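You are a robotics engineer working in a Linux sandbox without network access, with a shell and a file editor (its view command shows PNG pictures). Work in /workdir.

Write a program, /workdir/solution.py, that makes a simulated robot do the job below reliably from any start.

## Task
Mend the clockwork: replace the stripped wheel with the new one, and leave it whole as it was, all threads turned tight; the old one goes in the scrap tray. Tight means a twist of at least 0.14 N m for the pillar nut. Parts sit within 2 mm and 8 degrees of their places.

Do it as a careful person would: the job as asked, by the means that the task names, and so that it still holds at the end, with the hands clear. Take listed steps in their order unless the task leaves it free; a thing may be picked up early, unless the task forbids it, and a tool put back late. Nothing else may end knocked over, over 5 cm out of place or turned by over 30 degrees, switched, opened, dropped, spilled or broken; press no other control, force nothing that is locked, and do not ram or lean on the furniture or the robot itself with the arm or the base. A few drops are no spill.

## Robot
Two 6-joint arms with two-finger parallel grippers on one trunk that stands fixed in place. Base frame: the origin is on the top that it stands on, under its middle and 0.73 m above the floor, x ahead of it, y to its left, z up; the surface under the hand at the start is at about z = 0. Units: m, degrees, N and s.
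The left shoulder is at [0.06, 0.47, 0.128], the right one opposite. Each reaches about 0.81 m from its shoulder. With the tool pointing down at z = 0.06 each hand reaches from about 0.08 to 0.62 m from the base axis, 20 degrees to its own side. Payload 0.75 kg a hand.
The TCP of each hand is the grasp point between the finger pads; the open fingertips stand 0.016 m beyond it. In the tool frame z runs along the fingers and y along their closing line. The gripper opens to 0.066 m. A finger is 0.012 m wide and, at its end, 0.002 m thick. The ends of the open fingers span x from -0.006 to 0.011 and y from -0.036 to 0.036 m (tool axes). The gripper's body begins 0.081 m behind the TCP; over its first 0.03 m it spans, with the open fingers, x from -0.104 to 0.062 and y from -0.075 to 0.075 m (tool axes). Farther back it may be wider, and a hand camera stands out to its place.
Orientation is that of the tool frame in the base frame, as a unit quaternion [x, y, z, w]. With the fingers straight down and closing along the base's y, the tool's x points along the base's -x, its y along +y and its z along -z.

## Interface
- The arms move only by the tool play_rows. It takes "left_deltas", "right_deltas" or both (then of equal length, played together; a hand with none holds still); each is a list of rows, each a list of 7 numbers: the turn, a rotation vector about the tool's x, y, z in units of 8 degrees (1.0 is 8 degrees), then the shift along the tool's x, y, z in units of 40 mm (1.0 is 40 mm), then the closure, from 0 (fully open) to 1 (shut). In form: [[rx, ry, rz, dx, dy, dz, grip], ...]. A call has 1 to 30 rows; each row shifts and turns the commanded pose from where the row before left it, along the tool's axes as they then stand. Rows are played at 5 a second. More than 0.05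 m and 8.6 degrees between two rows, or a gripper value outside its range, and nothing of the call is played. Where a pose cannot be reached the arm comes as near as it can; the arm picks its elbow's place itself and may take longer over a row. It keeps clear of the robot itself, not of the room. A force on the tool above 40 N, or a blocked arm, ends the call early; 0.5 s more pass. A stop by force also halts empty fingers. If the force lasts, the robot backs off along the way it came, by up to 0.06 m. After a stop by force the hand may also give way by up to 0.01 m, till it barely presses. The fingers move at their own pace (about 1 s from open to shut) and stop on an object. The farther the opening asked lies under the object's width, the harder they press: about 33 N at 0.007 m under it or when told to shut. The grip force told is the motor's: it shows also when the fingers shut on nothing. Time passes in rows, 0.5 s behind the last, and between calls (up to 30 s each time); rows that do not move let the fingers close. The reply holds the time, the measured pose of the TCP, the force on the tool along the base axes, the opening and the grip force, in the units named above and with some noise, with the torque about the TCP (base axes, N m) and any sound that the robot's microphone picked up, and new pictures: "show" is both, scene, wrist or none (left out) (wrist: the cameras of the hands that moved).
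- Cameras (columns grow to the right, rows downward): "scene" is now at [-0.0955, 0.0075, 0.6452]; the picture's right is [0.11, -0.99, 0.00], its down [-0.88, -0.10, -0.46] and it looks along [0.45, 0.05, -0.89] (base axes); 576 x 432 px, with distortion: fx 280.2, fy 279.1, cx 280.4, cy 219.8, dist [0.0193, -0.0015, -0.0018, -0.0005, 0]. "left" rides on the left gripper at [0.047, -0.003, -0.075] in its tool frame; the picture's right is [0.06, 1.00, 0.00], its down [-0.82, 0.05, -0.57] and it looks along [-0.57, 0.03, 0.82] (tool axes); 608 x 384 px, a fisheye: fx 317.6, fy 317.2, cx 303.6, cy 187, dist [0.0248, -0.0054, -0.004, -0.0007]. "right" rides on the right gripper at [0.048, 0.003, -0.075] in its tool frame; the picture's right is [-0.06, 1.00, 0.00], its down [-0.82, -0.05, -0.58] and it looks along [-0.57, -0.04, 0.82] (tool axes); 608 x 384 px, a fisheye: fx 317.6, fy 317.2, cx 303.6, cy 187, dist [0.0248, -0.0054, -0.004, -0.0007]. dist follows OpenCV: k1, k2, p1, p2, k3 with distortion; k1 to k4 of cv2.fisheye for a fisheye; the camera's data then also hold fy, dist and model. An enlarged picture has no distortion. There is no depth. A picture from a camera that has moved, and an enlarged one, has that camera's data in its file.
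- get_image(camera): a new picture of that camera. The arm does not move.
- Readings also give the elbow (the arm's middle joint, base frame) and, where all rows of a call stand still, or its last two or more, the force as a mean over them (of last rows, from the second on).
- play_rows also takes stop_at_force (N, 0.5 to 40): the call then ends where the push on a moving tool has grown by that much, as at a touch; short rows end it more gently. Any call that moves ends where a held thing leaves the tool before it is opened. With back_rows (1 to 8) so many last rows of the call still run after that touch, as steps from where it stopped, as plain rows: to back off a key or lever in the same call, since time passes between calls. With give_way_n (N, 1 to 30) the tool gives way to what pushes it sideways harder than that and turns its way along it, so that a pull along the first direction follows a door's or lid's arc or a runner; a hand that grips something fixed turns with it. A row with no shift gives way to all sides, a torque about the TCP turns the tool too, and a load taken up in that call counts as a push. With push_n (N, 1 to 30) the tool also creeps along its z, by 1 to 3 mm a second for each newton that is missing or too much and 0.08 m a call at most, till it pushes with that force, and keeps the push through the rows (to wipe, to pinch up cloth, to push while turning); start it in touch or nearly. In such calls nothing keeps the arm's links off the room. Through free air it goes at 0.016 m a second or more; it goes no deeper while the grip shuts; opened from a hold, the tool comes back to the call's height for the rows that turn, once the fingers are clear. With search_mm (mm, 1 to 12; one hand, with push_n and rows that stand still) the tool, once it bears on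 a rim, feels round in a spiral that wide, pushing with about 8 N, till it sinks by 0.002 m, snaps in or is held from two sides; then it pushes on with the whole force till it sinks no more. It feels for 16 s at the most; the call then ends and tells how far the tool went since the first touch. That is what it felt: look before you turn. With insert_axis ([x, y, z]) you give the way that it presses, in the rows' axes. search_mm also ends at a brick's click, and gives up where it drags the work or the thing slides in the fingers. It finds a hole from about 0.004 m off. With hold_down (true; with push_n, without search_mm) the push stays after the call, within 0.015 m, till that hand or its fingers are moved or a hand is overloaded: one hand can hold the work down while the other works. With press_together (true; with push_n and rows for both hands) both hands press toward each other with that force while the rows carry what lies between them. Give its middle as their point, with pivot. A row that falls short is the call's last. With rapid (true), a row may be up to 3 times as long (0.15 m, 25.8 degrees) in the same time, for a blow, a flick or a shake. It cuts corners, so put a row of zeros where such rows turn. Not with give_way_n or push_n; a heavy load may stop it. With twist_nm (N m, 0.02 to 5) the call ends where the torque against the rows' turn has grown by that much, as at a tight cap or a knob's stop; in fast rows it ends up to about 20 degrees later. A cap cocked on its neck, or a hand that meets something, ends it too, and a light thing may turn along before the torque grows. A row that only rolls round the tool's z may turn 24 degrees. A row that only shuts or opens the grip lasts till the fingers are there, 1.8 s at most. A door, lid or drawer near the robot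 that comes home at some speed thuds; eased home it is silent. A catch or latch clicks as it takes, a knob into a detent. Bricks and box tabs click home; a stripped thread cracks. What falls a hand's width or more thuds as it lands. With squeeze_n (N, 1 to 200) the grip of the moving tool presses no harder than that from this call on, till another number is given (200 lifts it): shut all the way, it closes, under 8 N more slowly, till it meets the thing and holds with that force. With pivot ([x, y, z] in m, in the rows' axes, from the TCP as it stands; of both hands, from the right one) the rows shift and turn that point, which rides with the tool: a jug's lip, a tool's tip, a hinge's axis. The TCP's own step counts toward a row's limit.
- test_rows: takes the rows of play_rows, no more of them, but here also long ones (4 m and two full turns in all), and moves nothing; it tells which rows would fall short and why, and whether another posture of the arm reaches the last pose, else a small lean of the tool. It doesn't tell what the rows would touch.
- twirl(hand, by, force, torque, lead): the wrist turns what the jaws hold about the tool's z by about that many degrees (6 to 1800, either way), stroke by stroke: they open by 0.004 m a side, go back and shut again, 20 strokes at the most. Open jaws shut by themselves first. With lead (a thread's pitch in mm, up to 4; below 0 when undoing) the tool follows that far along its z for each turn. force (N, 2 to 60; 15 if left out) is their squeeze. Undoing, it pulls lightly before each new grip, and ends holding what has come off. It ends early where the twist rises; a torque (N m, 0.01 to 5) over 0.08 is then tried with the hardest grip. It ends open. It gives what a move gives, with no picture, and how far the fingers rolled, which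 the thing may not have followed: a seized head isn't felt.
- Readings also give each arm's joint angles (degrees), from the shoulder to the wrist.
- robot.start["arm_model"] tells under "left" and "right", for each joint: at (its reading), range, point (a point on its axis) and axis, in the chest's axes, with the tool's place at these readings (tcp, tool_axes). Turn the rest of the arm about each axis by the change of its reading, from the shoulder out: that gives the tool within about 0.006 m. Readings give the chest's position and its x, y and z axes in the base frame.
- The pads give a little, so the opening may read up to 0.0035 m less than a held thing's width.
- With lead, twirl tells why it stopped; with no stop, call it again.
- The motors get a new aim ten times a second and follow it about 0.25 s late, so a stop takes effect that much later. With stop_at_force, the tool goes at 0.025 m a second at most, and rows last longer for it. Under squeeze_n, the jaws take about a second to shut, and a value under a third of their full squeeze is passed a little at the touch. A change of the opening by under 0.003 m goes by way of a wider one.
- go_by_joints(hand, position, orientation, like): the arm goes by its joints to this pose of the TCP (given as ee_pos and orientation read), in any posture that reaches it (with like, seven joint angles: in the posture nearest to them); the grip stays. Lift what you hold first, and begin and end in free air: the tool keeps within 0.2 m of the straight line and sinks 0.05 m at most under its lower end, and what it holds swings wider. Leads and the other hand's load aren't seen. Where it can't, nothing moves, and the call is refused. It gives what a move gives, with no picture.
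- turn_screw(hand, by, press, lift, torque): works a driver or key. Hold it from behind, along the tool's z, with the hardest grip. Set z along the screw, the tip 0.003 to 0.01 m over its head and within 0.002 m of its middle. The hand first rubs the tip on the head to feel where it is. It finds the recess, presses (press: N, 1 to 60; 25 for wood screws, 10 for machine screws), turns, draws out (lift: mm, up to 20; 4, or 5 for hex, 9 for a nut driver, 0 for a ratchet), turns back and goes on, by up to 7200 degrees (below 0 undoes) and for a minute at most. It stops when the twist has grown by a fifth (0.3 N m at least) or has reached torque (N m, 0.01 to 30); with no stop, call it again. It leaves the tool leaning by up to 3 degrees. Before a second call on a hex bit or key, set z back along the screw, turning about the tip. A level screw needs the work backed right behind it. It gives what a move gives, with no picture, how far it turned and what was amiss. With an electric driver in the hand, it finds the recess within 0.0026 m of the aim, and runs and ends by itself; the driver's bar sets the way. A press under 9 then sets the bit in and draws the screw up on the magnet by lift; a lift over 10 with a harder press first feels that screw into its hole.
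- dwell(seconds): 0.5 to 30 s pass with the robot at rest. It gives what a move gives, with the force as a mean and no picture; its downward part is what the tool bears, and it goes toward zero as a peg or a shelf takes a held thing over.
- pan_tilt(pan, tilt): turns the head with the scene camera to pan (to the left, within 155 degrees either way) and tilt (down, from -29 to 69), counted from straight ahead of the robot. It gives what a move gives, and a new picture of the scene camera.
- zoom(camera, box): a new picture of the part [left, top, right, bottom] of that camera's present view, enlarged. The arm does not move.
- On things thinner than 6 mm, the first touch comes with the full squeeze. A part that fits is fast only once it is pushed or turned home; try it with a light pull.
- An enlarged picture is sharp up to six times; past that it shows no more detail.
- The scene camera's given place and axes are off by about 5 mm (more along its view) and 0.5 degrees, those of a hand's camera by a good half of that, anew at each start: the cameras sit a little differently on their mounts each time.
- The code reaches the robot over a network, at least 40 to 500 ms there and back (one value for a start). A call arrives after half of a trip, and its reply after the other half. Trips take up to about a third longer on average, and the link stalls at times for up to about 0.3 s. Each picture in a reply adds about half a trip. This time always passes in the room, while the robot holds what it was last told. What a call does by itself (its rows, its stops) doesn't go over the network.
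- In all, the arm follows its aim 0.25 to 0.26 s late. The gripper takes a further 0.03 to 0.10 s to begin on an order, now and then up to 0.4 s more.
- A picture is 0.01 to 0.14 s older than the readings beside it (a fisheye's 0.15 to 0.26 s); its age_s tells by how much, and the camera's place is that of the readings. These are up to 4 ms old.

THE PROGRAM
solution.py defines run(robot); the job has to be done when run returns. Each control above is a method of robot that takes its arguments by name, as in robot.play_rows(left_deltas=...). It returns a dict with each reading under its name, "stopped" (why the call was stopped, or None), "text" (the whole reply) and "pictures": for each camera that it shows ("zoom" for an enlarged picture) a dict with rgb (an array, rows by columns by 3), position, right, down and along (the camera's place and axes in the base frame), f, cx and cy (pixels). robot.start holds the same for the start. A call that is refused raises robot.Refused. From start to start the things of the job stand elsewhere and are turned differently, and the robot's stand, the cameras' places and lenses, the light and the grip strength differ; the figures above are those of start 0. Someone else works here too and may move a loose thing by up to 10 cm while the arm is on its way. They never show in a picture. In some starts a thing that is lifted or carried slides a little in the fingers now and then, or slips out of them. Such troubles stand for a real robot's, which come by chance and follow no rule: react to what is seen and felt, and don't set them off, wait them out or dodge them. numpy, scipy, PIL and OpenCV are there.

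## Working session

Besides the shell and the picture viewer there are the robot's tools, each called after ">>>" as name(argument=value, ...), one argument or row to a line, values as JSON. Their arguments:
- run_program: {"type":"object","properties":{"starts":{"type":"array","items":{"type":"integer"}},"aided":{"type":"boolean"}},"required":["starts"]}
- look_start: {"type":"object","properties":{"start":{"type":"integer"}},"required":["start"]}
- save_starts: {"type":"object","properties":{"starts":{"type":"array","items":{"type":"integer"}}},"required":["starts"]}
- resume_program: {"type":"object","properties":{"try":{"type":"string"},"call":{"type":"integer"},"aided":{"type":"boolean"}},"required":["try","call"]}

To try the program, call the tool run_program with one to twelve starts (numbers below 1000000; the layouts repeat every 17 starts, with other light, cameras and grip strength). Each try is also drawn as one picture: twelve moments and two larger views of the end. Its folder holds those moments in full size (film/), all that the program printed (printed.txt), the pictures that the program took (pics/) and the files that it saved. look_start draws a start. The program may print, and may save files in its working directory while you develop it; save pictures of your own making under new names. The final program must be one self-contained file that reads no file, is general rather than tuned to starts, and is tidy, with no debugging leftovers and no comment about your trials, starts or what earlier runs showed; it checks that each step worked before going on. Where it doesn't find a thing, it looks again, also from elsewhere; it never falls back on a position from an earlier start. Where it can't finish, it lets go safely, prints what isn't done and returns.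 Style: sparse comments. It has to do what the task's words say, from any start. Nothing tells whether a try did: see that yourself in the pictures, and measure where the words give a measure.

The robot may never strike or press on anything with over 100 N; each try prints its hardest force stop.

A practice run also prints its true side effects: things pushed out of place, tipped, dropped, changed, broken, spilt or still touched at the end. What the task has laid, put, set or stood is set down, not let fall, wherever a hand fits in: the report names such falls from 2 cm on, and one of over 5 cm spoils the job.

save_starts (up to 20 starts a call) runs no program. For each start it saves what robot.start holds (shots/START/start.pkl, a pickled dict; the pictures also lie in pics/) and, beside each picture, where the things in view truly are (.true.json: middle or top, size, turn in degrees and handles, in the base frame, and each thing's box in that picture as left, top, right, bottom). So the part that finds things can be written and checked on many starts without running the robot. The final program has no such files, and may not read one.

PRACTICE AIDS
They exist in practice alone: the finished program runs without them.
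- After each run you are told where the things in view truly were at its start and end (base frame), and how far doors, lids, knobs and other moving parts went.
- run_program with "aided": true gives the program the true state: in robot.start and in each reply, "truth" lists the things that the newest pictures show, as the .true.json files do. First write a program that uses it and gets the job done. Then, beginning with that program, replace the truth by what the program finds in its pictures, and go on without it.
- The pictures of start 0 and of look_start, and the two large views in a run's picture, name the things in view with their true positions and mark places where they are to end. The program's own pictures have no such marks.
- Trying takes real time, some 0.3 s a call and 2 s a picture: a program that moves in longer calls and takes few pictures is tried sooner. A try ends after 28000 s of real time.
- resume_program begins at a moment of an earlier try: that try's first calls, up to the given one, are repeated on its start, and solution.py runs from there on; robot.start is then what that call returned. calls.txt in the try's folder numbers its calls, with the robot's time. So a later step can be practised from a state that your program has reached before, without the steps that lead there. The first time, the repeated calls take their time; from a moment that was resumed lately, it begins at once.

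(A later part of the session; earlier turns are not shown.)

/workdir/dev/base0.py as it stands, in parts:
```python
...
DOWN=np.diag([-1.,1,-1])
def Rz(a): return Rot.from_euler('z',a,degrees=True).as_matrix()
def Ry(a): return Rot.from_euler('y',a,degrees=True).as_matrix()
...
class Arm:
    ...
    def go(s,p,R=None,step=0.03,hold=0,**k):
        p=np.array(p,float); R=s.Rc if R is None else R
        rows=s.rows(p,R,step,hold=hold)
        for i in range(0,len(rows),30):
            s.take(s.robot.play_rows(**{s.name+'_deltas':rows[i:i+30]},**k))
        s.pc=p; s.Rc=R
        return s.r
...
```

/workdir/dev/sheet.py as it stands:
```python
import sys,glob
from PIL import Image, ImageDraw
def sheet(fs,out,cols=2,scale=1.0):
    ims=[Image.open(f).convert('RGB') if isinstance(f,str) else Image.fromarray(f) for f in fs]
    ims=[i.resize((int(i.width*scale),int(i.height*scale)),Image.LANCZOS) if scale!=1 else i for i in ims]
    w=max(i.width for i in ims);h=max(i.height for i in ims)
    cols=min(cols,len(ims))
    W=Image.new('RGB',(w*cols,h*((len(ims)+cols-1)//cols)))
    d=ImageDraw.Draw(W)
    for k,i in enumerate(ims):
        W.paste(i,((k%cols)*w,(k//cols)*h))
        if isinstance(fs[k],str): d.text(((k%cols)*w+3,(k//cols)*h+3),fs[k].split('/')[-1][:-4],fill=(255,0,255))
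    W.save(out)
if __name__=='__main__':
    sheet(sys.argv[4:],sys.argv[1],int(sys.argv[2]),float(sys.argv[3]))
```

>>> resume_program(
  try="003_start0",
  call=52,
)

```text
start 0: the program ran to its end; ended at 53 s after 6 calls; force stops 0; side effects: none; picture: runs/004_start0/film.png
truly, at the start (base frame, m): new wheel middle [0.069, -0.167, 0.021], turned 124.0 degrees; fourth wheel middle [0.18, -0.056, 0.04], turned -90.0 degrees; escape wheel middle [0.172, -0.074, 0.04], turned -90.0 degrees; blue anchor middle [0.173, -0.089, 0.04], turned -90.0 degrees; train bridge middle [0.163, -0.074, 0.057], turned -90.0 degrees; pillar nut middle [0.145, -0.037, 0.063], turned -90.0 degrees; pillar nut middle [0.179, -0.111, 0.063], turned -90.0 degrees; stripped wheel middle [0.171, -0.035, 0.04], turned -90.0 degrees; scrap tray top [0.112, 0.3, 0.004], turned -78.0 degrees; brass frame middle [0.171, -0.035, 0.043], turned -90.0 degrees; leaflet middle [0.322, 0.302, 0.133], turned -88.0 degrees; arbor block middle [0.184, -0.324, 0.009], turned -68.0 degrees; bridge rest middle [0.103, 0.173, 0.007], turned -64.0 degrees; scrap tray middle [0.112, 0.3, 0.011], turned -78.0 degrees
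truly, at the end (base frame, m): new wheel middle [0.069, -0.167, 0.021], turned 124.0 degrees; fourth wheel middle [0.18, -0.056, 0.04], turned -90.0 degrees; escape wheel middle [0.172, -0.074, 0.04], turned -90.0 degrees; blue anchor middle [0.173, -0.089, 0.04], turned -90.0 degrees; train bridge middle [0.163, -0.074, 0.057], turned -90.0 degrees; pillar nut middle [0.145, -0.037, 0.063], turned -90.0 degrees; pillar nut middle [0.179, -0.111, 0.063], turned -90.0 degrees; stripped wheel middle [0.171, -0.035, 0.04], turned -90.0 degrees; scrap tray top [0.112, 0.3, 0.004], turned -78.0 degrees; brass frame middle [0.171, -0.035, 0.043], turned -90.0 degrees; arbor block middle [0.184, -0.324, 0.009], turned -68.0 degrees; bridge rest middle [0.103, 0.173, 0.007], turned -64.0 degrees; leaflet middle [0.322, 0.302, 0.133], turned -88.0 degrees; scrap tray middle [0.112, 0.3, 0.011], turned -78.0 degrees
5.77 times; it has an f, cx and cy of its own 1.6850945949554443
5.66 times; it has an f, cx and cy of its own 3.0624454021453857
-100 is not a number from 0 to 384
1.15 times; it has an f, cx and cy of its own 4.564728021621704
time: 52.4
left_ee_pos: [0.2796, 0.0719, 0.2933]
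left_orientation: [0.004, 1.0, 0.008, -0.007]
left_ft_force: [1.0, 0.0, -0.6]
left_mean force: [0.21, -0.25, 0.24]
left_wrist_torque: [0.01, -0.04, 0.06]
left_finger_gap: 0.0659
left_grip_force: 0.1
left_joint angles: [61.0, 25.8, 0.0, 40.4, 0.3, 115.0, 60.7]
left_elbow: [0.149, 0.3088, 0.3721]
right_ee_pos: [0.252, -0.0664, 0.0423]
right_orientation: [0.975, -0.043, -0.218, -0.003]
right_ft_force: [5.6, 6.7, -3.0]
right_mean force: [5.8, 7.51, -2.51]
right_wrist_torque: [0.02, 0.11, 0.09]
right_finger_gap: 0.0659
right_grip_force: 0.0
right_joint angles: [55.2, 32.8, 0.0, 81.8, 21.6, 79.9, -126.3]
right_elbow: [0.1812, -0.295, 0.348]
chest position: [0.0, -0.0, 0.128]
chest axes: [[1.0, 0.0, 0.0], [0.0, 1.0, 0.0], [0.0, 0.0, 1.0]]
head pan, tilt: [6.5, 62.8] 5.43557333946228
dict_keys(['stopped', 'text', 'time', 'left_ee_pos', 'left_orientation', 'left_ft_force', 'left_mean force', 'left_wrist_torque', 'left_finger_gap', 'left_grip_force', 'left_joint angles', 'left_elbow', 'right_ee_pos', 'right_orientation', 'right_ft_force', 'right_mean force', 'right_wrist_torque', 'right_finger_gap', 'right_grip_force', 'right_joint angles', 'right_elbow', 'chest position', 'chest axes', 'head pan, tilt', 'pictures'])
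{'stopped': None, 'text': 'every row is in reach', 'every row is in reach': '', 'pictures': {}} 5.643161773681641
```

```bash
cd /workdir; ls runs/004_start0/pics/*zoom.png; python3 -c "
from PIL import Image
import glob,sys
sys.path.insert(0,'dev')
import numpy as np
from sheet import sheet
fs=sorted(glob.glob('runs/004_start0/pics/*zoom.png'))[-3:-1]
sheet([ (255*(np.array(Image.open(f).rotate(180))/255.)**0.65).astype('uint8') for f in fs[::-1]],'pics/a.png',2,1.3)
"
```

```text
runs/004_start0/pics/062_zoom.png
runs/004_start0/pics/063_zoom.png
runs/004_start0/pics/064_zoom.png
runs/004_start0/pics/065_zoom.png
```

View /workdir/pics/a.png

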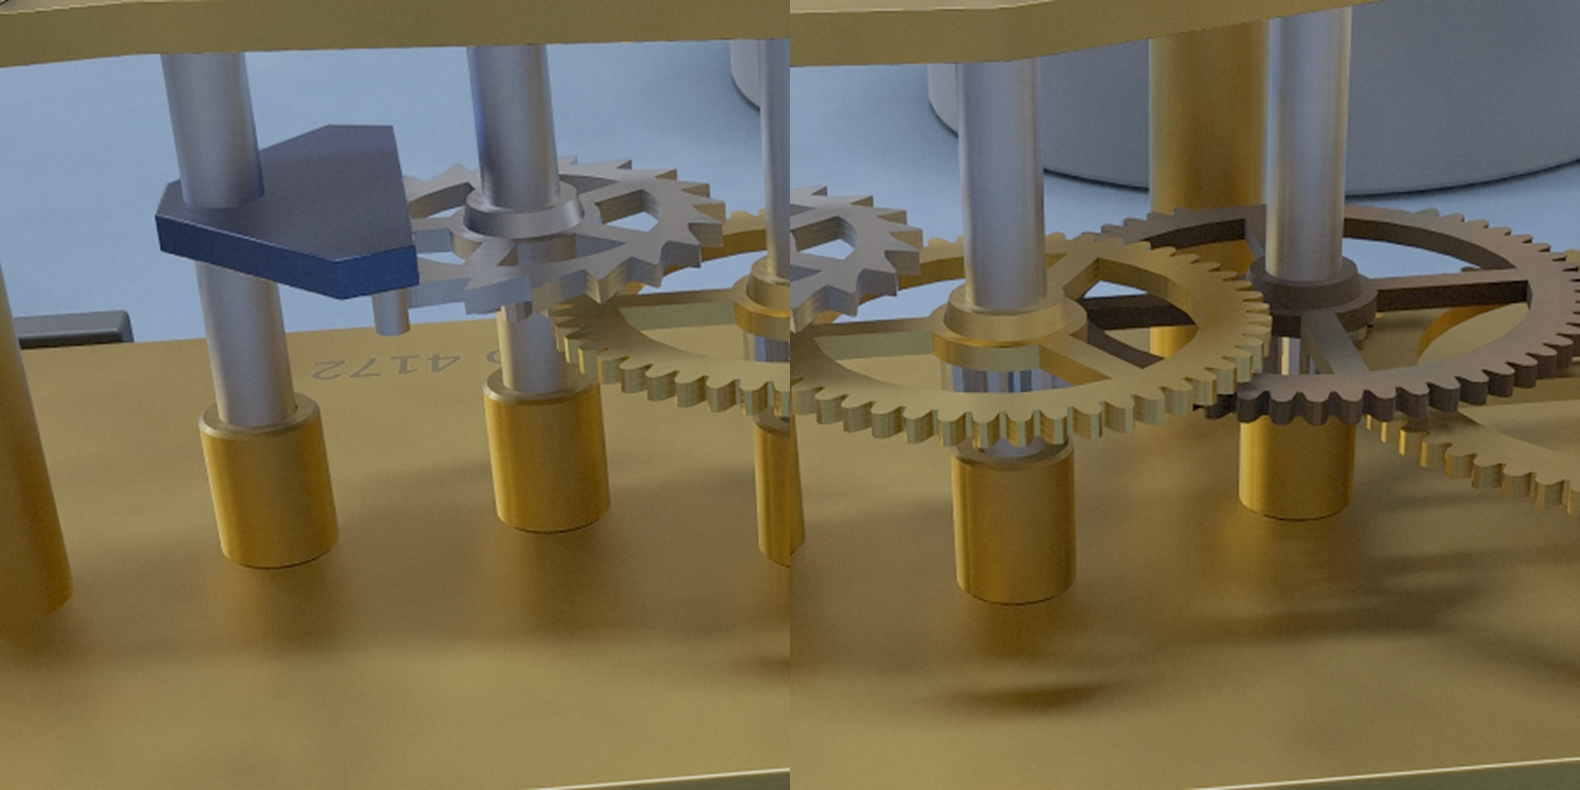

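```bash
cd /workdir && python3 -c "
import pickle,numpy as np,sys
sys.path.insert(0,'dev')
from sheet import sheet
from scipy.spatial.transform import Rotation as Rot
np.set_printoptions(precision=3,suppress=True,linewidth=200)
ims=[]
for s in range(17):
    st=pickle.load(open(f'shots/{s}/start.pkl','rb'))
    for h in ('right','left'):
        p=st['pictures'][h]; R=Rot.from_quat(st[h+'_orientation']).as_matrix()
        if h=='right' or s<3: print(s,h,np.round(R.T@(p['position']-st[h+'_ee_pos'])*1e3,1),R.T@p['along'],R.T@p['right'],p['f'],p['cx'],p['cy'],p['rgb'].shape,p['model'],st[h+'_finger_gap'],st['pictures']['scene']['rgb'].shape[:2])
    ims.append(st['pictures']['right']['rgb'])
sheet(ims[1:13],'pics/a.png',4,0.6)
"
```

```text
0 right [ 47.    3.2 -74.3] [-0.575 -0.037  0.817] [-0.06   0.998  0.002] 317.6 303.6 187.0 (384, 608, 3) fisheye 0.0659 (432, 576)
0 left [ 48.1  -3.1 -75.5] [-0.574  0.033  0.818] [0.061 0.998 0.003] 317.6 303.6 187.0 (384, 608, 3) fisheye 0.0659 (432, 576)
1 right [ 47.3   2.4 -74.7] [-0.574 -0.035  0.818] [-0.061  0.998  0.   ] 317.6 303.6 187.0 (384, 608, 3) fisheye 0.0659 (432, 576)
1 left [ 47.6  -1.8 -75.7] [-0.575  0.032  0.818] [0.058 0.998 0.002] 317.6 303.6 187.0 (384, 608, 3) fisheye 0.0659 (432, 576)
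2 right [ 47.6   2.6 -74.5] [-0.575 -0.034  0.818] [-0.059  0.998  0.001] 317.6 303.6 187.0 (384, 608, 3) fisheye 0.0659 (432, 576)
2 left [ 47.8  -1.8 -75.8] [-0.573  0.034  0.819] [0.061 0.998 0.001] 317.6 303.6 187.0 (384, 608, 3) fisheye 0.0659 (432, 576)
3 right [ 48.5   2.6 -74.3] [-0.573 -0.033  0.819] [-0.057  0.998 -0.001] 317.6 303.6 187.0 (384, 608, 3) fisheye 0.066 (432, 576)
4 right [ 48.7   3.7 -73.9] [-0.574 -0.035  0.818] [-0.061  0.998  0.001] 317.6 303.6 187.0 (384, 608, 3) fisheye 0.066 (432, 576)
5 right [ 48.1   3.2 -74.2] [-0.573 -0.034  0.819] [-0.059  0.998  0.   ] 317.6 303.6 187.0 (384, 608, 3) fisheye 0.0659 (432, 576)
6 right [ 48.3   3.  -74.3] [-0.574 -0.034  0.818] [-0.061  0.998 -0.001] 317.6 303.6 187.0 (384, 608, 3) fisheye 0.0659 (432, 576)
7 right [ 47.7   3.5 -74.7] [-0.575 -0.034  0.818] [-0.058  0.998  0.   ] 317.6 303.6 187.0 (384, 608, 3) fisheye 0.066 (432, 576)
8 right [ 47.6   3.3 -74.5] [-0.574 -0.033  0.818] [-0.058  0.998 -0.001] 317.6 303.6 187.0 (384, 608, 3) fisheye 0.066 (432, 576)
9 right [ 48.    2.9 -74.5] [-0.574 -0.034  0.818] [-0.06   0.998 -0.001] 317.6 303.6 187.0 (384, 608, 3) fisheye 0.0659 (432, 576)
10 right [ 48.2   2.7 -74.6] [-0.575 -0.035  0.818] [-0.061  0.998  0.   ] 317.6 303.6 187.0 (384, 608, 3) fisheye 0.066 (432, 576)
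11 right [ 48.3   2.6 -74.3] [-0.574 -0.034  0.818] [-0.059  0.998  0.   ] 317.6 303.6 187.0 (384, 608, 3) fisheye 0.066 (432, 576)
12 right [ 47.    2.9 -74.5] [-0.574 -0.035  0.818] [-0.059  0.998  0.001] 317.6 303.6 187.0 (384, 608, 3) fisheye 0.066 (432, 576)
13 right [ 47.1   2.5 -74.5] [-0.575 -0.034  0.818] [-0.058  0.998  0.001] 317.6 303.6 187.0 (384, 608, 3) fisheye 0.0659 (432, 576)
14 right [ 47.7   2.3 -74.5] [-0.575 -0.036  0.817] [-0.061  0.998  0.001] 317.6 303.6 187.0 (384, 608, 3) fisheye 0.066 (432, 576)
15 right [ 48.1   3.  -74.2] [-0.574 -0.036  0.818] [-0.061  0.998  0.001] 317.6 303.6 187.0 (384, 608, 3) fisheye 0.066 (432, 576)
16 right [ 48.1   3.1 -74.3] [-0.576 -0.034  0.817] [-0.062  0.998 -0.002] 317.6 303.6 187.0 (384, 608, 3) fisheye 0.066 (432, 576)
```

View /workdir/pics/a.png

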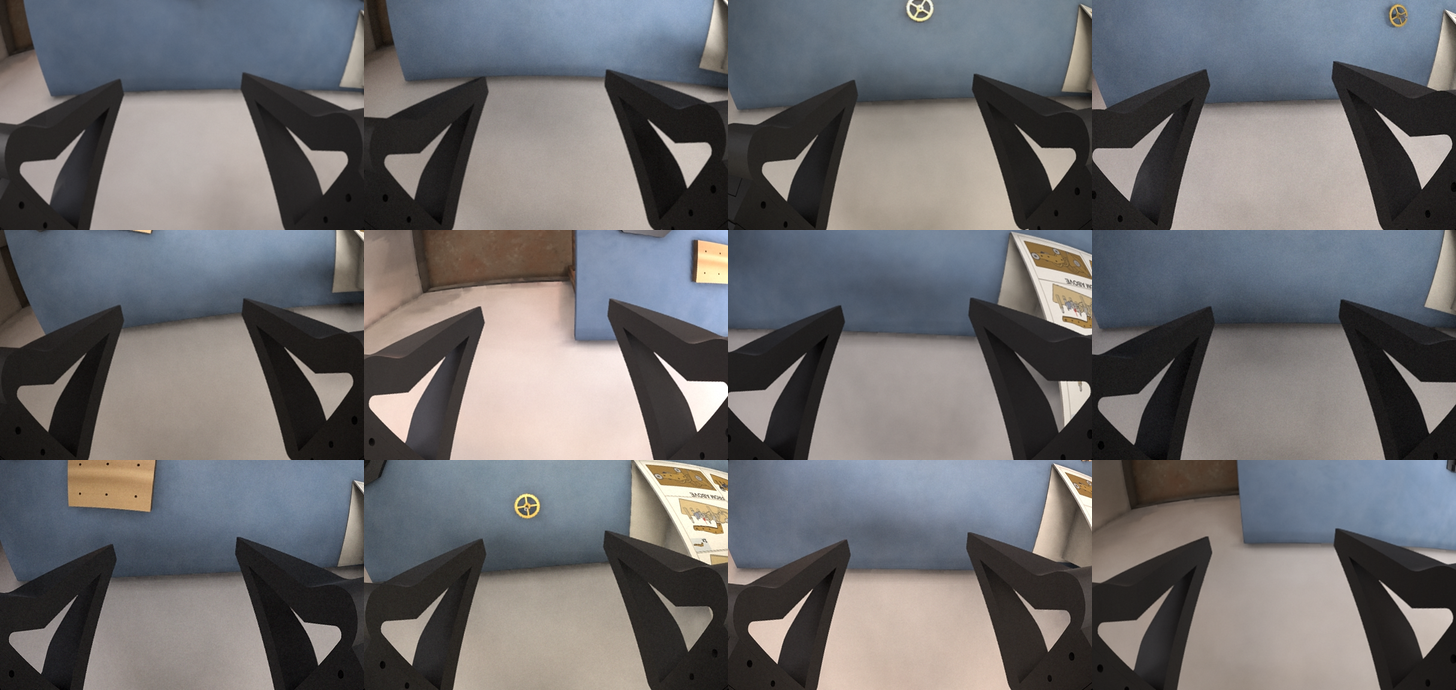

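```bash
cd /workdir && df -h . | tail -1; cat > dev/rec.py <<'E'
import pickle as _pk, cv2 as _cv, time as _tm
class Rec:
    def __init__(s,robot):
        s._r=robot; s.start=robot.start; s.Refused=robot.Refused; s.n=0; s.f=open('log.pkl','wb'); s.note=None; s._put('start',{},robot.start)
    def _put(s,name,k,r):
        r=dict(r); r['pictures']={c:{**p,'rgb':_cv.imencode('.jpg',p['rgb'][...,::-1],[_cv.IMWRITE_JPEG_QUALITY,98,_cv.IMWRITE_JPEG_SAMPLING_FACTOR,_cv.IMWRITE_JPEG_SAMPLING_FACTOR_444])[1]} for c,p in (r.get('pictures') or {}).items()}
        _pk.dump(dict(n=s.n,name=name,args=k,reply=r,note=s.note,wall=_tm.time()),s.f); s.f.flush(); s.note=None
    def __getattr__(s,name):
        fn=getattr(s._r,name)
        def call(**k):
            s.n+=1
            r=fn(**k); s._put(name,k,r); return r
        return call
E
cat > dev/rd.py <<'E'
import pickle,cv2,glob,numpy as np
np.set_printoptions(precision=3,suppress=True,linewidth=200)
def load(run,pics=True):
    d=sorted(glob.glob(f'/workdir/runs/{int(run):03d}_*'))[0]
    out=[]
    with open(d+'/log.pkl','rb') as f:
        while True:
            try: e=pickle.load(f)
            except Exception: break
            if pics:
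                for p in e['reply']['pictures'].values(): dec(p)
            out.append(e)
    return out
def dec(p):
    if p['rgb'].ndim<3: p['rgb']=np.ascontiguousarray(cv2.imdecode(p['rgb'],1)[...,::-1])
    return p
E
cat >> dev/base0.py <<'E'
def fk(m,q):
    R=np.eye(3);t=np.array([0,0,0.128]);ax=[];pt=[]
    for i in (0,1,3,4,5,6):
        a=np.array(m['axis'][i]);a=a/np.linalg.norm(a);p=np.array(m['point'][i])
        ax.append(R@a);pt.append(R@p+t)
        Ri=Rot.from_rotvec(a*np.radians(q[i]-m['at'][i])).as_matrix()
        t=t+R@(p-Ri@p);R=R@Ri
    P=R@np.array(m['tcp'])+t
    J=np.array([np.r_[np.cross(a,P-p),a] for a,p in zip(ax,pt)]).T
    return P,R@np.array(m['tool_axes']).T,J
E
cat dev/rec.py dev/base0.py > solution.py; cat >> solution.py <<'E'
def run(robot):
    robot=Rec(robot)
    a=Arm(robot,'right'); m=robot.start['arm_model']['right']
    robot.zoom(camera='right',box=[120,0,504,384])
    robot.zoom(camera='right',box=[150,100,250,200])
    robot.zoom(camera='right',box=[370,90,470,190])
    a.go([0.25,-0.16,0.25],Rz(60)@DOWN,show='scene')
    robot.zoom(camera='scene',box=[360,60,490,200])
    R0=Rz(90)@DOWN; p0=np.array([0.17,-0.074,0.12])
    a.go(p0,R0)
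    J=fk(m,a.q)[2]
    amp=np.array([0.7,0.7,1.2,2,2,2.])
    seq=list(np.linspace(0,1,9))+[1,1]+list(np.linspace(1,-1,17))+[-1,-1]+list(np.linspace(-1,1,17))+[1,1,-1,-1,-1,-1,1,1,1,1,0,0,0,0]
    for u in seq:
        dq=amp*u; d=J@np.radians(dq)
        robot.note=('id',dq,p0,R0,J)
        a.go(p0+d[:3],Rot.from_rotvec(d[3:]).as_matrix()@R0)
    for p,yaw,tilt in [([0.17,-0.06,0.12],90,0),([0.17,-0.06,0.09],90,0),([0.16,-0.05,0.14],135,0),([0.18,-0.04,0.15],180,0),([0.18,-0.07,0.09],180,0),([0.21,-0.04,0.12],180,-20),([0.15,-0.05,0.14],45,0),([0.14,-0.04,0.15],0,0),([0.15,-0.07,0.09],0,0),([0.17,-0.12,0.11],90,-25)]:
        a.go([*a.pc[:2],0.14]); a.go([*p[:2],0.14],Rz(yaw)@DOWN@Ry(tilt))
        a.go(p,hold=3)
        robot.note='frame'
        robot.zoom(camera='right',box=[140,0,470,330])
    a.go([*a.pc[:2],0.14],R0)
    for p,yaw in [([0.184,-0.33,0.12],90),([0.184,-0.32,0.12],180),([0.184,-0.33,0.07],90)]:
        a.go([*p[:2],0.14],Rz(yaw)@DOWN);a.go(p,hold=3); robot.note='block'
        robot.zoom(camera='right',box=[140,0,470,330])
    for p,yaw,tilt in [([0.069,-0.167,0.07],90,0),([0.069,-0.167,0.07],180,0),([0.10,-0.167,0.05],180,-35)]:
        a.go([*a.pc[:2],0.12]);a.go([*p[:2],0.12],Rz(yaw)@DOWN@Ry(tilt));a.go(p,hold=3,show='wrist'); robot.note='wheel'
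        robot.zoom(camera='right',box=[220,10,390,180])
E
```

```text
/dev/vda        252G  1.4G   80G   2% /
```

>>> run_program(
  starts=[0],
  aided=true,
)

```text
start 0: the program ran to its end; ended at 135 s after 129 calls; force stops 0; side effects: none; picture: runs/005_start0/film.png
truly, at the start (base frame, m): new wheel middle [0.069, -0.167, 0.021], turned 124.0 degrees; fourth wheel middle [0.18, -0.056, 0.04], turned -90.0 degrees; escape wheel middle [0.172, -0.074, 0.04], turned -90.0 degrees; blue anchor middle [0.173, -0.089, 0.04], turned -90.0 degrees; train bridge middle [0.163, -0.074, 0.057], turned -90.0 degrees; pillar nut middle [0.145, -0.037, 0.063], turned -90.0 degrees; pillar nut middle [0.179, -0.111, 0.063], turned -90.0 degrees; stripped wheel middle [0.171, -0.035, 0.04], turned -90.0 degrees; scrap tray top [0.112, 0.3, 0.004], turned -78.0 degrees; brass frame middle [0.171, -0.035, 0.043], turned -90.0 degrees; leaflet middle [0.322, 0.302, 0.133], turned -88.0 degrees; arbor block middle [0.184, -0.324, 0.009], turned -68.0 degrees; bridge rest middle [0.103, 0.173, 0.007], turned -64.0 degrees; scrap tray middle [0.112, 0.3, 0.011], turned -78.0 degrees
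truly, at the end (base frame, m): new wheel middle [0.069, -0.167, 0.021], turned 124.0 degrees; fourth wheel middle [0.18, -0.056, 0.04], turned -90.0 degrees; escape wheel middle [0.172, -0.074, 0.04], turned -90.0 degrees; blue anchor middle [0.173, -0.089, 0.04], turned -90.0 degrees; train bridge middle [0.163, -0.074, 0.057], turned -90.0 degrees; pillar nut middle [0.145, -0.037, 0.063], turned -90.0 degrees; pillar nut middle [0.179, -0.111, 0.063], turned -90.0 degrees; stripped wheel middle [0.171, -0.035, 0.04], turned -90.0 degrees; scrap tray top [0.112, 0.3, 0.004], turned -78.0 degrees; brass frame middle [0.171, -0.035, 0.043], turned -90.0 degrees; arbor block middle [0.184, -0.324, 0.009], turned -68.0 degrees; leaflet middle [0.322, 0.302, 0.133], turned -88.0 degrees; bridge rest middle [0.103, 0.173, 0.007], turned -64.0 degrees; scrap tray middle [0.112, 0.3, 0.011], turned -78.0 degrees
```

```bash
cd /workdir; python3 -c "import matplotlib; print(matplotlib.__version__)"; pip list 2>/dev/null | tr -s ' ' | tr '\n' ';'; cat > dev/t1.py <<'E'
from rd import *
from base0 import *
from sheet import sheet
L=load(5)
print('wall',L[-1]['wall']-L[0]['wall'])
for nm in ('zoom','play_rows'):
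    d=[b['wall']-a['wall'] for a,b in zip(L,L[1:]) if b['name']==nm]; print(nm,len(d),np.median(d),sum(d))
for e in L:
    if isinstance(e['note'],tuple):
        _,dq,p0,R0,J=e['note']; r=e['reply']
        d=np.r_[np.array(r['right_ee_pos'])-p0,Rot.from_matrix(Rot.from_quat(r['right_orientation']).as_matrix()@R0.T).as_rotvec()]
        q=np.degrees(np.linalg.solve(J,d))
        print('%5.2f'%(dq[0]/.7),' '.join('%5.2f'%x for x in q),'|',' '.join('%5.2f'%x for x in dq-q),'|',' '.join('%5.2f'%x for x in -J.T@np.r_[r['right_ft_force'],r['right_wrist_torque']]))
print(J)
Z=[p['rgb'] for e in L[1:] for c,p in e['reply']['pictures'].items() if c=='zoom']
sheet([(255*(z/255.)**.6).astype('uint8') for z in Z[:4]],'../pics/a.png',2,1)
sheet(Z[4:],'../pics/b.png',6,0.5)
E
cd dev; python3 t1.py
```

```text
wall 154.1188988685608
zoom 20 1.5041391849517822 32.77069902420044
play_rows 109 0.8462808132171631 121.34819984436035
 0.00  0.03 -0.20 -0.33 -0.57  0.05  0.68 | -0.03  0.20  0.33  0.57 -0.05 -0.68 |  0.42  0.91  0.64  0.08 -0.06 -0.13
 0.12  0.14 -0.09 -0.07 -0.54  0.19  0.61 | -0.05  0.17  0.22  0.79  0.06 -0.36 |  0.43  0.46  0.16  0.20 -0.01 -0.00
 0.25  0.21 -0.04  0.16 -0.36  0.21  0.63 | -0.04  0.22  0.14  0.86  0.29 -0.13 |  0.26  0.90  0.91  0.29  0.23  0.06
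 0.37  0.30  0.01  0.25 -0.10  0.98  0.97 | -0.04  0.25  0.20  0.85 -0.23 -0.22 | -0.06  0.52 -0.32  0.14 -0.39  0.14
 0.50  0.39  0.02  0.52  0.06  0.75  1.02 | -0.04  0.33  0.08  0.94  0.25 -0.02 | -0.27  1.04  1.09  0.03  0.26  0.12
 0.62  0.45  0.16  0.64  0.51  1.04  1.27 | -0.02  0.28  0.11  0.74  0.21 -0.02 |  0.49  0.78  0.84  0.41  0.21  0.12
 0.75  0.42  0.32  0.68  0.93  1.54  1.36 |  0.11  0.21  0.22  0.57 -0.04  0.14 |  0.13  0.76 -0.03  0.17 -0.38  0.07
 0.88  0.42  0.34  1.14  1.05  1.51  1.57 |  0.19  0.28 -0.09  0.70  0.24  0.18 | -0.07  0.57  0.53  0.10  0.19  0.12
 1.00  0.44  0.41  1.08  1.17  1.70  1.63 |  0.26  0.29  0.12  0.83  0.30  0.37 |  0.51  1.19  0.65  0.39 -0.16  0.12
 1.00  0.45  0.39  1.12  1.17  1.68  1.64 |  0.25  0.31  0.08  0.83  0.32  0.36 |  0.31  1.10  0.85  0.26  0.01  0.04
 1.00  0.47  0.35  1.18  1.33  1.70  1.95 |  0.23  0.35  0.02  0.67  0.30  0.05 |  0.01  0.49  0.34  0.14  0.10  0.13
 1.00  0.48  0.38  1.20  1.39  1.76  1.94 |  0.22  0.32  0.00  0.61  0.24  0.06 |  0.18  0.47 -0.18  0.16 -0.28  0.04
 0.88  0.48  0.40  1.18  1.39  1.77  1.94 |  0.13  0.22 -0.13  0.36 -0.02 -0.19 |  0.10  0.33  0.32 -0.12 -0.00 -0.11
 0.75  0.51  0.39  1.17  0.86  1.80  1.87 |  0.02  0.14 -0.27  0.64 -0.30 -0.37 |  0.21 -0.72 -2.19 -0.01 -1.10 -0.05
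 0.62  0.50  0.41  1.14  0.53  1.72  1.80 | -0.07  0.03 -0.39  0.72 -0.47 -0.55 |  0.15 -0.89 -1.97 -0.09 -0.96 -0.11
 0.50  0.52  0.41  1.02  0.40  1.38  1.69 | -0.17 -0.06 -0.42  0.60 -0.38 -0.69 |  0.32 -0.99 -2.03  0.01 -1.04 -0.12
 0.37  0.51  0.50  0.84  0.23  1.17  1.41 | -0.25 -0.23 -0.39  0.52 -0.42 -0.66 |  0.14 -0.80 -1.41 -0.13 -0.67 -0.14
 0.25  0.51  0.41  0.87  0.10  0.77  0.96 | -0.33 -0.24 -0.57  0.40 -0.27 -0.46 | -0.31 -0.37 -0.51 -0.30 -0.24 -0.11
 0.12  0.51  0.41  0.79 -0.44  0.62  0.79 | -0.42 -0.32 -0.64  0.69 -0.37 -0.54 | -0.29 -0.84 -1.05 -0.29 -0.41 -0.17
 0.00  0.23  0.43  0.72 -0.37  0.11  0.66 | -0.23 -0.43 -0.72  0.37 -0.11 -0.66 | -0.79 -1.31 -1.41 -0.48 -0.40 -0.13
-0.12  0.32  0.43  0.44 -1.05 -0.31  0.46 | -0.41 -0.52 -0.59  0.80  0.06 -0.71 | -0.23 -0.64  0.40 -0.09  0.51 -0.01
-0.25  0.26  0.43  0.07 -0.96 -0.50 -0.12 | -0.43 -0.61 -0.37  0.46  0.00 -0.38 | -0.19 -1.04 -1.36 -0.22 -0.39 -0.14
-0.37  0.05  0.42 -0.20 -1.08 -0.43 -0.13 | -0.31 -0.69 -0.25  0.33 -0.32 -0.62 | -0.05 -1.33 -1.55 -0.19 -0.45 -0.12
-0.50 -0.07  0.43 -0.26 -1.43 -0.98 -0.63 | -0.28 -0.78 -0.34  0.43 -0.02 -0.37 |  0.01 -1.41 -1.24 -0.16 -0.25 -0.09
-0.62 -0.25  0.38 -0.42 -1.68 -1.42 -0.90 | -0.19 -0.82 -0.33  0.43  0.17 -0.35 |  0.11 -0.51  1.14 -0.09  1.00 -0.14
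-0.75 -0.30  0.38 -0.60 -1.77 -1.19 -1.42 | -0.22 -0.91 -0.30  0.27 -0.31 -0.08 | -0.37 -1.51 -1.25 -0.30 -0.10 -0.10
-0.88 -0.34  0.37 -0.65 -2.01 -1.54 -1.39 | -0.27 -0.99 -0.40  0.26 -0.21 -0.36 | -0.20 -1.03 -0.53 -0.23  0.10 -0.06
-1.00 -0.46  0.32 -0.88 -2.26 -1.90 -1.43 | -0.24 -1.02 -0.32  0.26 -0.10 -0.57 | -0.21 -1.49 -1.46 -0.30 -0.36 -0.10
-1.00 -0.49  0.33 -0.96 -2.26 -1.84 -1.46 | -0.21 -1.03 -0.24  0.26 -0.16 -0.54 | -0.38 -1.44 -1.16 -0.29 -0.17 -0.12
-1.00 -0.47  0.28 -0.93 -2.32 -1.92 -1.42 | -0.23 -0.98 -0.27  0.32 -0.08 -0.58 |  0.09 -1.18 -1.11 -0.12 -0.26 -0.11
-1.00 -0.49  0.32 -1.00 -2.32 -1.88 -1.44 | -0.21 -1.02 -0.20  0.32 -0.12 -0.56 | -0.52 -1.01 -0.88 -0.36 -0.17 -0.10
-0.88 -0.47  0.29 -0.99 -2.38 -1.96 -1.40 | -0.14 -0.90 -0.06  0.63  0.21 -0.35 | -0.07 -0.68  0.02 -0.05  0.42 -0.08
-0.75 -0.53  0.31 -1.06 -2.20 -1.61 -1.43 |  0.00 -0.83  0.16  0.70  0.11 -0.07 |  0.41 -0.46  0.97  0.31  0.96  0.04
-0.62 -0.45  0.25 -0.73 -1.82 -1.70 -1.30 |  0.01 -0.69 -0.02  0.57  0.45  0.05 | -0.27  0.14  2.18  0.06  1.41  0.13
-0.50 -0.50  0.29 -0.68 -1.51 -1.04 -1.21 |  0.15 -0.64  0.08  0.51  0.04  0.21 |  0.29 -0.24  0.99  0.30  0.88  0.14
-0.37 -0.25  0.18 -0.28 -1.55 -0.91 -0.46 | -0.01 -0.44 -0.17  0.80  0.16 -0.29 |  0.14 -0.19  1.38  0.10  1.10  0.05
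-0.25 -0.23  0.25 -0.39 -1.34 -0.05 -0.34 |  0.06 -0.43  0.09  0.84 -0.45 -0.16 |  0.31 -0.31  0.08  0.25  0.25  0.05
-0.12 -0.26  0.17 -0.09 -0.81 -0.29 -0.44 |  0.17 -0.25 -0.06  0.56  0.04  0.19 | -0.05  0.08  2.10  0.03  1.40  0.01
 0.00 -0.23  0.22 -0.05 -0.47 -0.05 -0.26 |  0.23 -0.22  0.05  0.47  0.05  0.26 |  0.67  0.34  1.74  0.48  1.09  0.13
 0.12  0.01  0.15  0.22 -0.42 -0.15 -0.03 |  0.08 -0.07 -0.07  0.67  0.40  0.28 |  0.02  0.33  1.26  0.12  0.69  0.10
 0.25  0.02  0.17  0.17 -0.12  0.39  0.37 |  0.16  0.00  0.13  0.62  0.11  0.13 | -0.06  0.63  0.61  0.18  0.20  0.17
 0.37  0.17  0.18  0.35 -0.12  0.45  0.85 |  0.09  0.08  0.10  0.87  0.30 -0.10 |  0.07  0.64  0.78  0.16  0.32  0.11
 0.50  0.11  0.10  0.54  0.49  0.68  0.78 |  0.24  0.25  0.06  0.51  0.32  0.22 |  0.26  0.50  0.71  0.20  0.36  0.04
 0.62  0.20  0.22  0.68  0.58  1.03  1.00 |  0.24  0.21  0.07  0.67  0.22  0.25 |  0.36  0.89  0.92  0.27  0.23  0.08
 0.75  0.38  0.16  0.80  0.59  1.22  1.17 |  0.15  0.36  0.10  0.91  0.28  0.33 | -0.07  1.07  1.07  0.08  0.20  0.11
 0.88  0.39  0.51  0.81  1.05  1.66  1.54 |  0.22  0.10  0.24  0.70  0.09  0.21 |  0.43  0.57 -0.07  0.37 -0.27  0.16
 1.00  0.42  0.47  1.27  1.56  1.64  1.67 |  0.28  0.23 -0.07  0.44  0.36  0.33 |  0.33  0.92  1.19  0.30  0.43  0.14
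 1.00  0.44  0.45  1.32  1.56  1.61  1.69 |  0.26  0.25 -0.12  0.44  0.39  0.31 |  0.04  0.85  1.47  0.22  0.67  0.16
 1.00  0.47  0.53  1.22  1.51  1.78  1.74 |  0.23  0.17 -0.02  0.49  0.22  0.26 |  0.16  0.80  1.21  0.24  0.50  0.09
-1.00 -0.30  0.09 -0.50 -2.35 -1.75 -1.49 | -0.40 -0.79 -0.70  0.35 -0.25 -0.51 | -0.18 -1.22 -0.64 -0.22  0.09 -0.09
-1.00 -0.36  0.02 -0.50 -2.36 -1.94 -1.54 | -0.34 -0.72 -0.70  0.36 -0.06 -0.46 | -0.20 -1.79 -0.66 -0.25  0.30 -0.11
-1.00 -0.36  0.05 -0.59 -2.36 -1.87 -1.55 | -0.34 -0.75 -0.61  0.36 -0.13 -0.45 | -0.11 -1.60 -0.37 -0.20  0.46 -0.12
-1.00 -0.34 -0.01 -0.56 -2.42 -1.95 -1.51 | -0.36 -0.69 -0.64  0.42 -0.05 -0.49 | -0.07 -1.97 -0.77 -0.19  0.36 -0.11
 1.00  0.40  0.08  1.07  1.43  1.77  1.44 |  0.30  0.62  0.13  0.57  0.23  0.56 | -0.09  1.19  1.00  0.12  0.21  0.16
 1.00  0.40  0.14  1.02  1.55  1.96  1.49 |  0.30  0.56  0.18  0.45  0.04  0.51 |  0.25  0.76  0.67  0.28  0.18  0.14
 1.00  0.40  0.07  1.14  1.55  1.91  1.49 |  0.30  0.63  0.06  0.45  0.09  0.51 |  0.34  0.83  0.76  0.32  0.20  0.15
 1.00  0.41  0.06  1.18  1.54  1.88  1.50 |  0.29  0.64  0.02  0.46  0.12  0.50 |  0.25  1.27  0.91  0.30  0.11  0.14
 0.00  0.41  0.15  0.62 -0.60  0.09  0.74 | -0.41 -0.15 -0.62  0.60 -0.09 -0.74 | -0.21 -0.97 -1.86 -0.28 -0.84 -0.12
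 0.00  0.36  0.17  0.36 -0.56  0.18  0.67 | -0.36 -0.17 -0.36  0.56 -0.18 -0.67 | -0.22 -0.82 -1.79 -0.30 -0.78 -0.17
 0.00  0.37  0.12  0.40 -0.62  0.08  0.71 | -0.37 -0.12 -0.40  0.62 -0.08 -0.71 | -0.45 -0.64 -1.55 -0.41 -0.69 -0.11
 0.00  0.36  0.13  0.35 -0.62  0.12  0.70 | -0.36 -0.13 -0.35  0.62 -0.12 -0.70 | -0.02 -0.98 -1.58 -0.20 -0.59 -0.16
[[-0.3968 -0.0009 -0.0759 -0.1843 -0.0529  0.0001]
 [ 0.1118 -0.0033 -0.2736  0.0506 -0.1926 -0.0001]
 [ 0.     -0.4122 -0.2901 -0.0016 -0.0022  0.    ]
 [ 0.     -0.9636 -0.9636  0.2565 -0.9642  0.0109]
 [ 0.      0.2673  0.2673  0.9249  0.2649  0.0079]
 [ 1.      0.      0.     -0.2807 -0.0085 -0.9999]]Traceback (most recent call last):
  File "<string>", line 1, in <module>
    import matplotlib; print(matplotlib.__version__)
    ^^^^^^^^^^^^^^^^^
ModuleNotFoundError: No module named 'matplotlib'
```

View /workdir/pics/a.png

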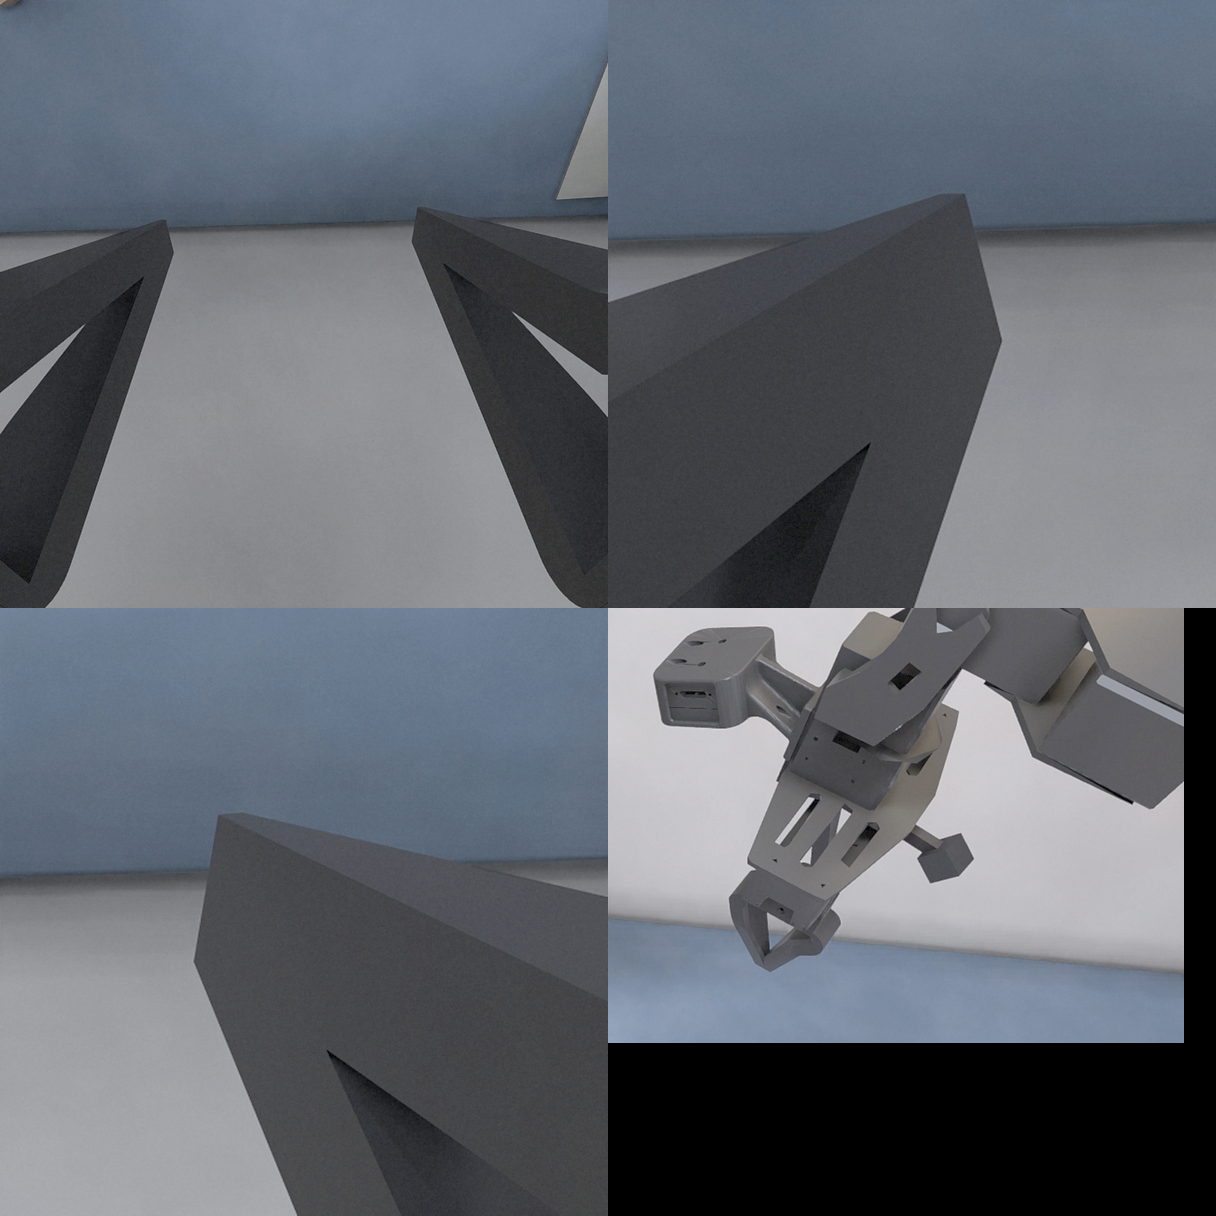

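View /workdir/pics/b.png

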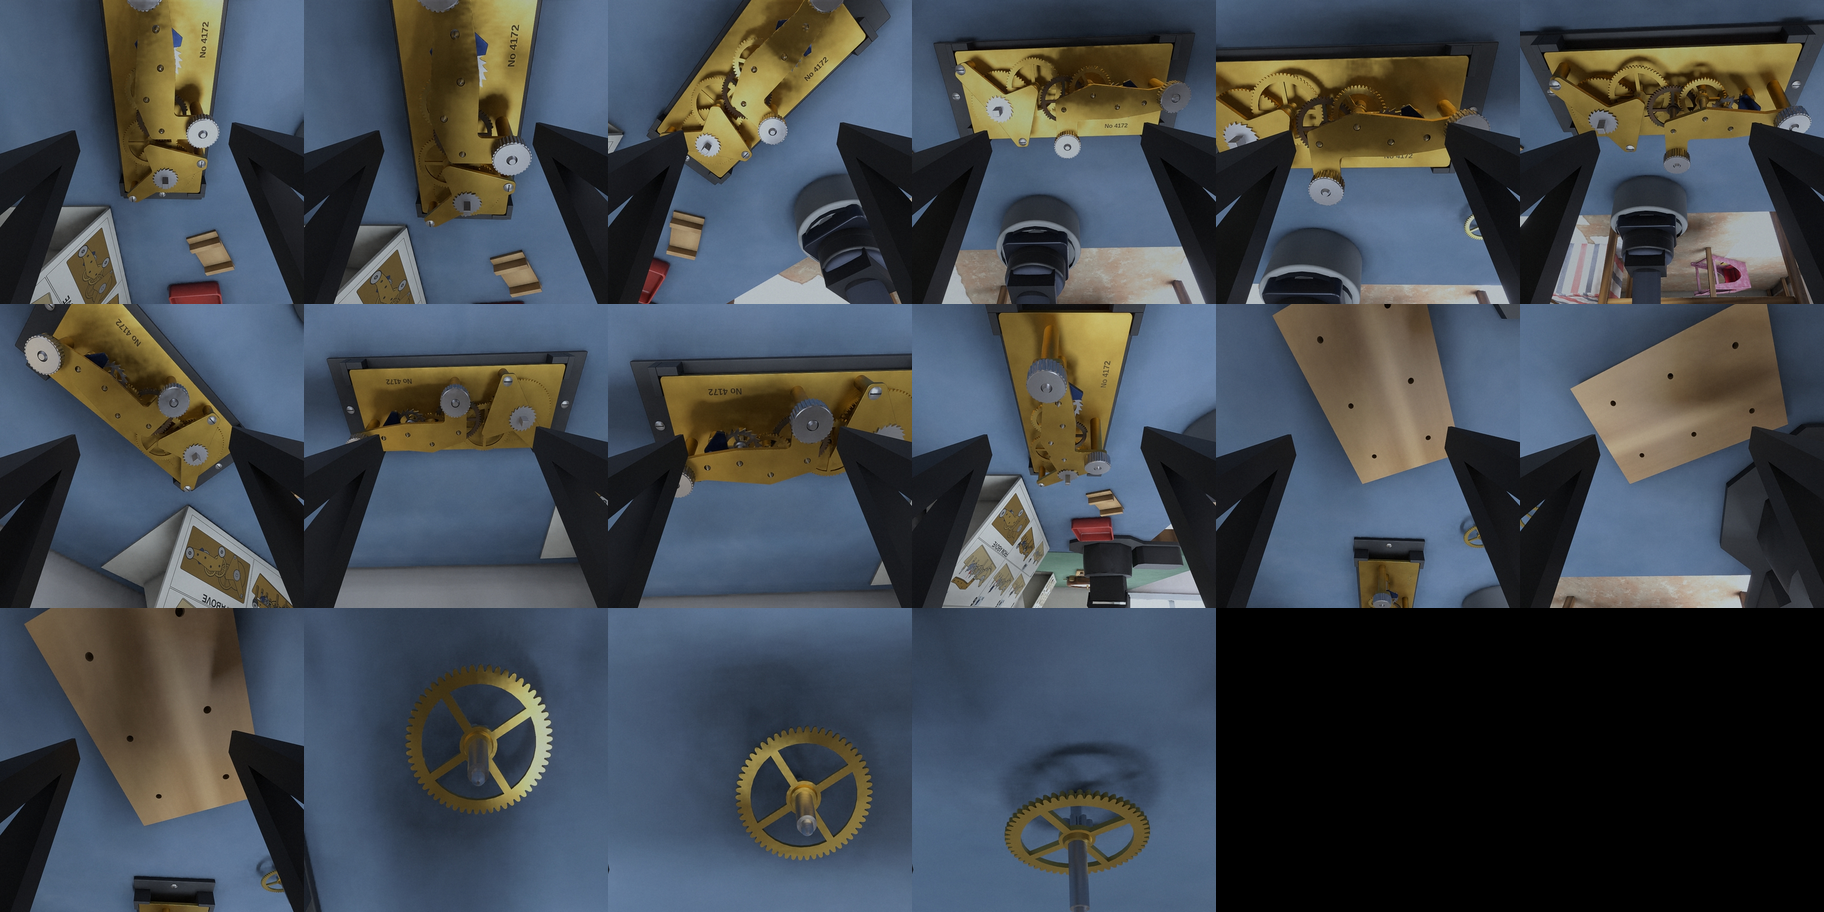

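```bash
cd /workdir/dev && cat > t2.py <<'E'
from rd import *
from base0 import *
L=load(5)
st=L[0]['reply']; R=Rot.from_quat(st['right_orientation']).as_matrix(); P=np.array(st['right_ee_pos'])
Z=[e['reply']['pictures']['zoom'] for e in L[1:4]]
def bp(p,u,v,y):
    C=R.T@(p['position']-P)*1e3; A=R.T@np.c_[p['right'],p['down'],p['along']]
    d=A@np.array([(u-p['cx'])/p['f'],(v-p['cy'])/p['f'],1]); return C+d*(y-C[1])/d[1]
for p in Z: print(p['f'],p['cx'],p['cy'],R.T@(p['position']-P)*1e3)
for dy in (0,1):
  print('dy',dy)
  for u,v in [(357,194),(393,341),(308,607),(335,194),(0,402),(0,302)]: print(bp(Z[1],u,v,-33+dy))
  for u,v in [(220,206),(194,353),(297,607),(241,204),(607,392),(607,297)]: print(bp(Z[2],u,v,33+dy))
  print(bp(Z[0],72,560,-33+dy),bp(Z[0],541,560,33+dy))
E
python3 t2.py
```

```text
375.8 286.1 293.2 [ 46.9735   3.1847 -74.2835]
1663.6 891.0 519.7 [ 46.9748   3.1835 -74.3835]
1595.4 -338.1 571.8 [ 46.9742   3.2835 -74.3847]
dy 0
[  5.745  -33.      22.4076]
[ -4.4675 -33.      21.9194]
[ -8.5568 -33.      -1.2018]
[  7.3339 -33.      18.8623]
[ 16.0613 -33.     -19.7608]
[ 19.0451 -33.     -17.2622]
[ 9.4176 33.     12.8403]
[-0.4234 33.     13.5876]
[-3.9923 33.     -7.862 ]
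[10.909  33.      9.4894]
[ 19.4519  33.     -27.5199]
[ 22.1557  33.     -25.9474]
[-16.4229 -33.     -51.2455] [-11.7791  33.     -54.1402]
dy 1
[  6.8844 -32.      19.7326]
[ -3.0458 -32.      19.2579]
[ -7.0221 -32.      -3.2243]
[  8.4295 -32.      16.2853]
[ 16.9156 -32.     -21.2704]
[ 19.817  -32.     -18.8409]
[ 8.1537 34.     15.7755]
[-2.0184 34.     16.548 ]
[-5.7073 34.     -5.6234]
[ 9.6954 34.     12.3119]
[ 18.5257  34.     -25.9428]
[ 21.3205  34.     -24.3174]
[-14.6708 -32.     -51.8822] [-13.7496  34.     -53.4646]
```

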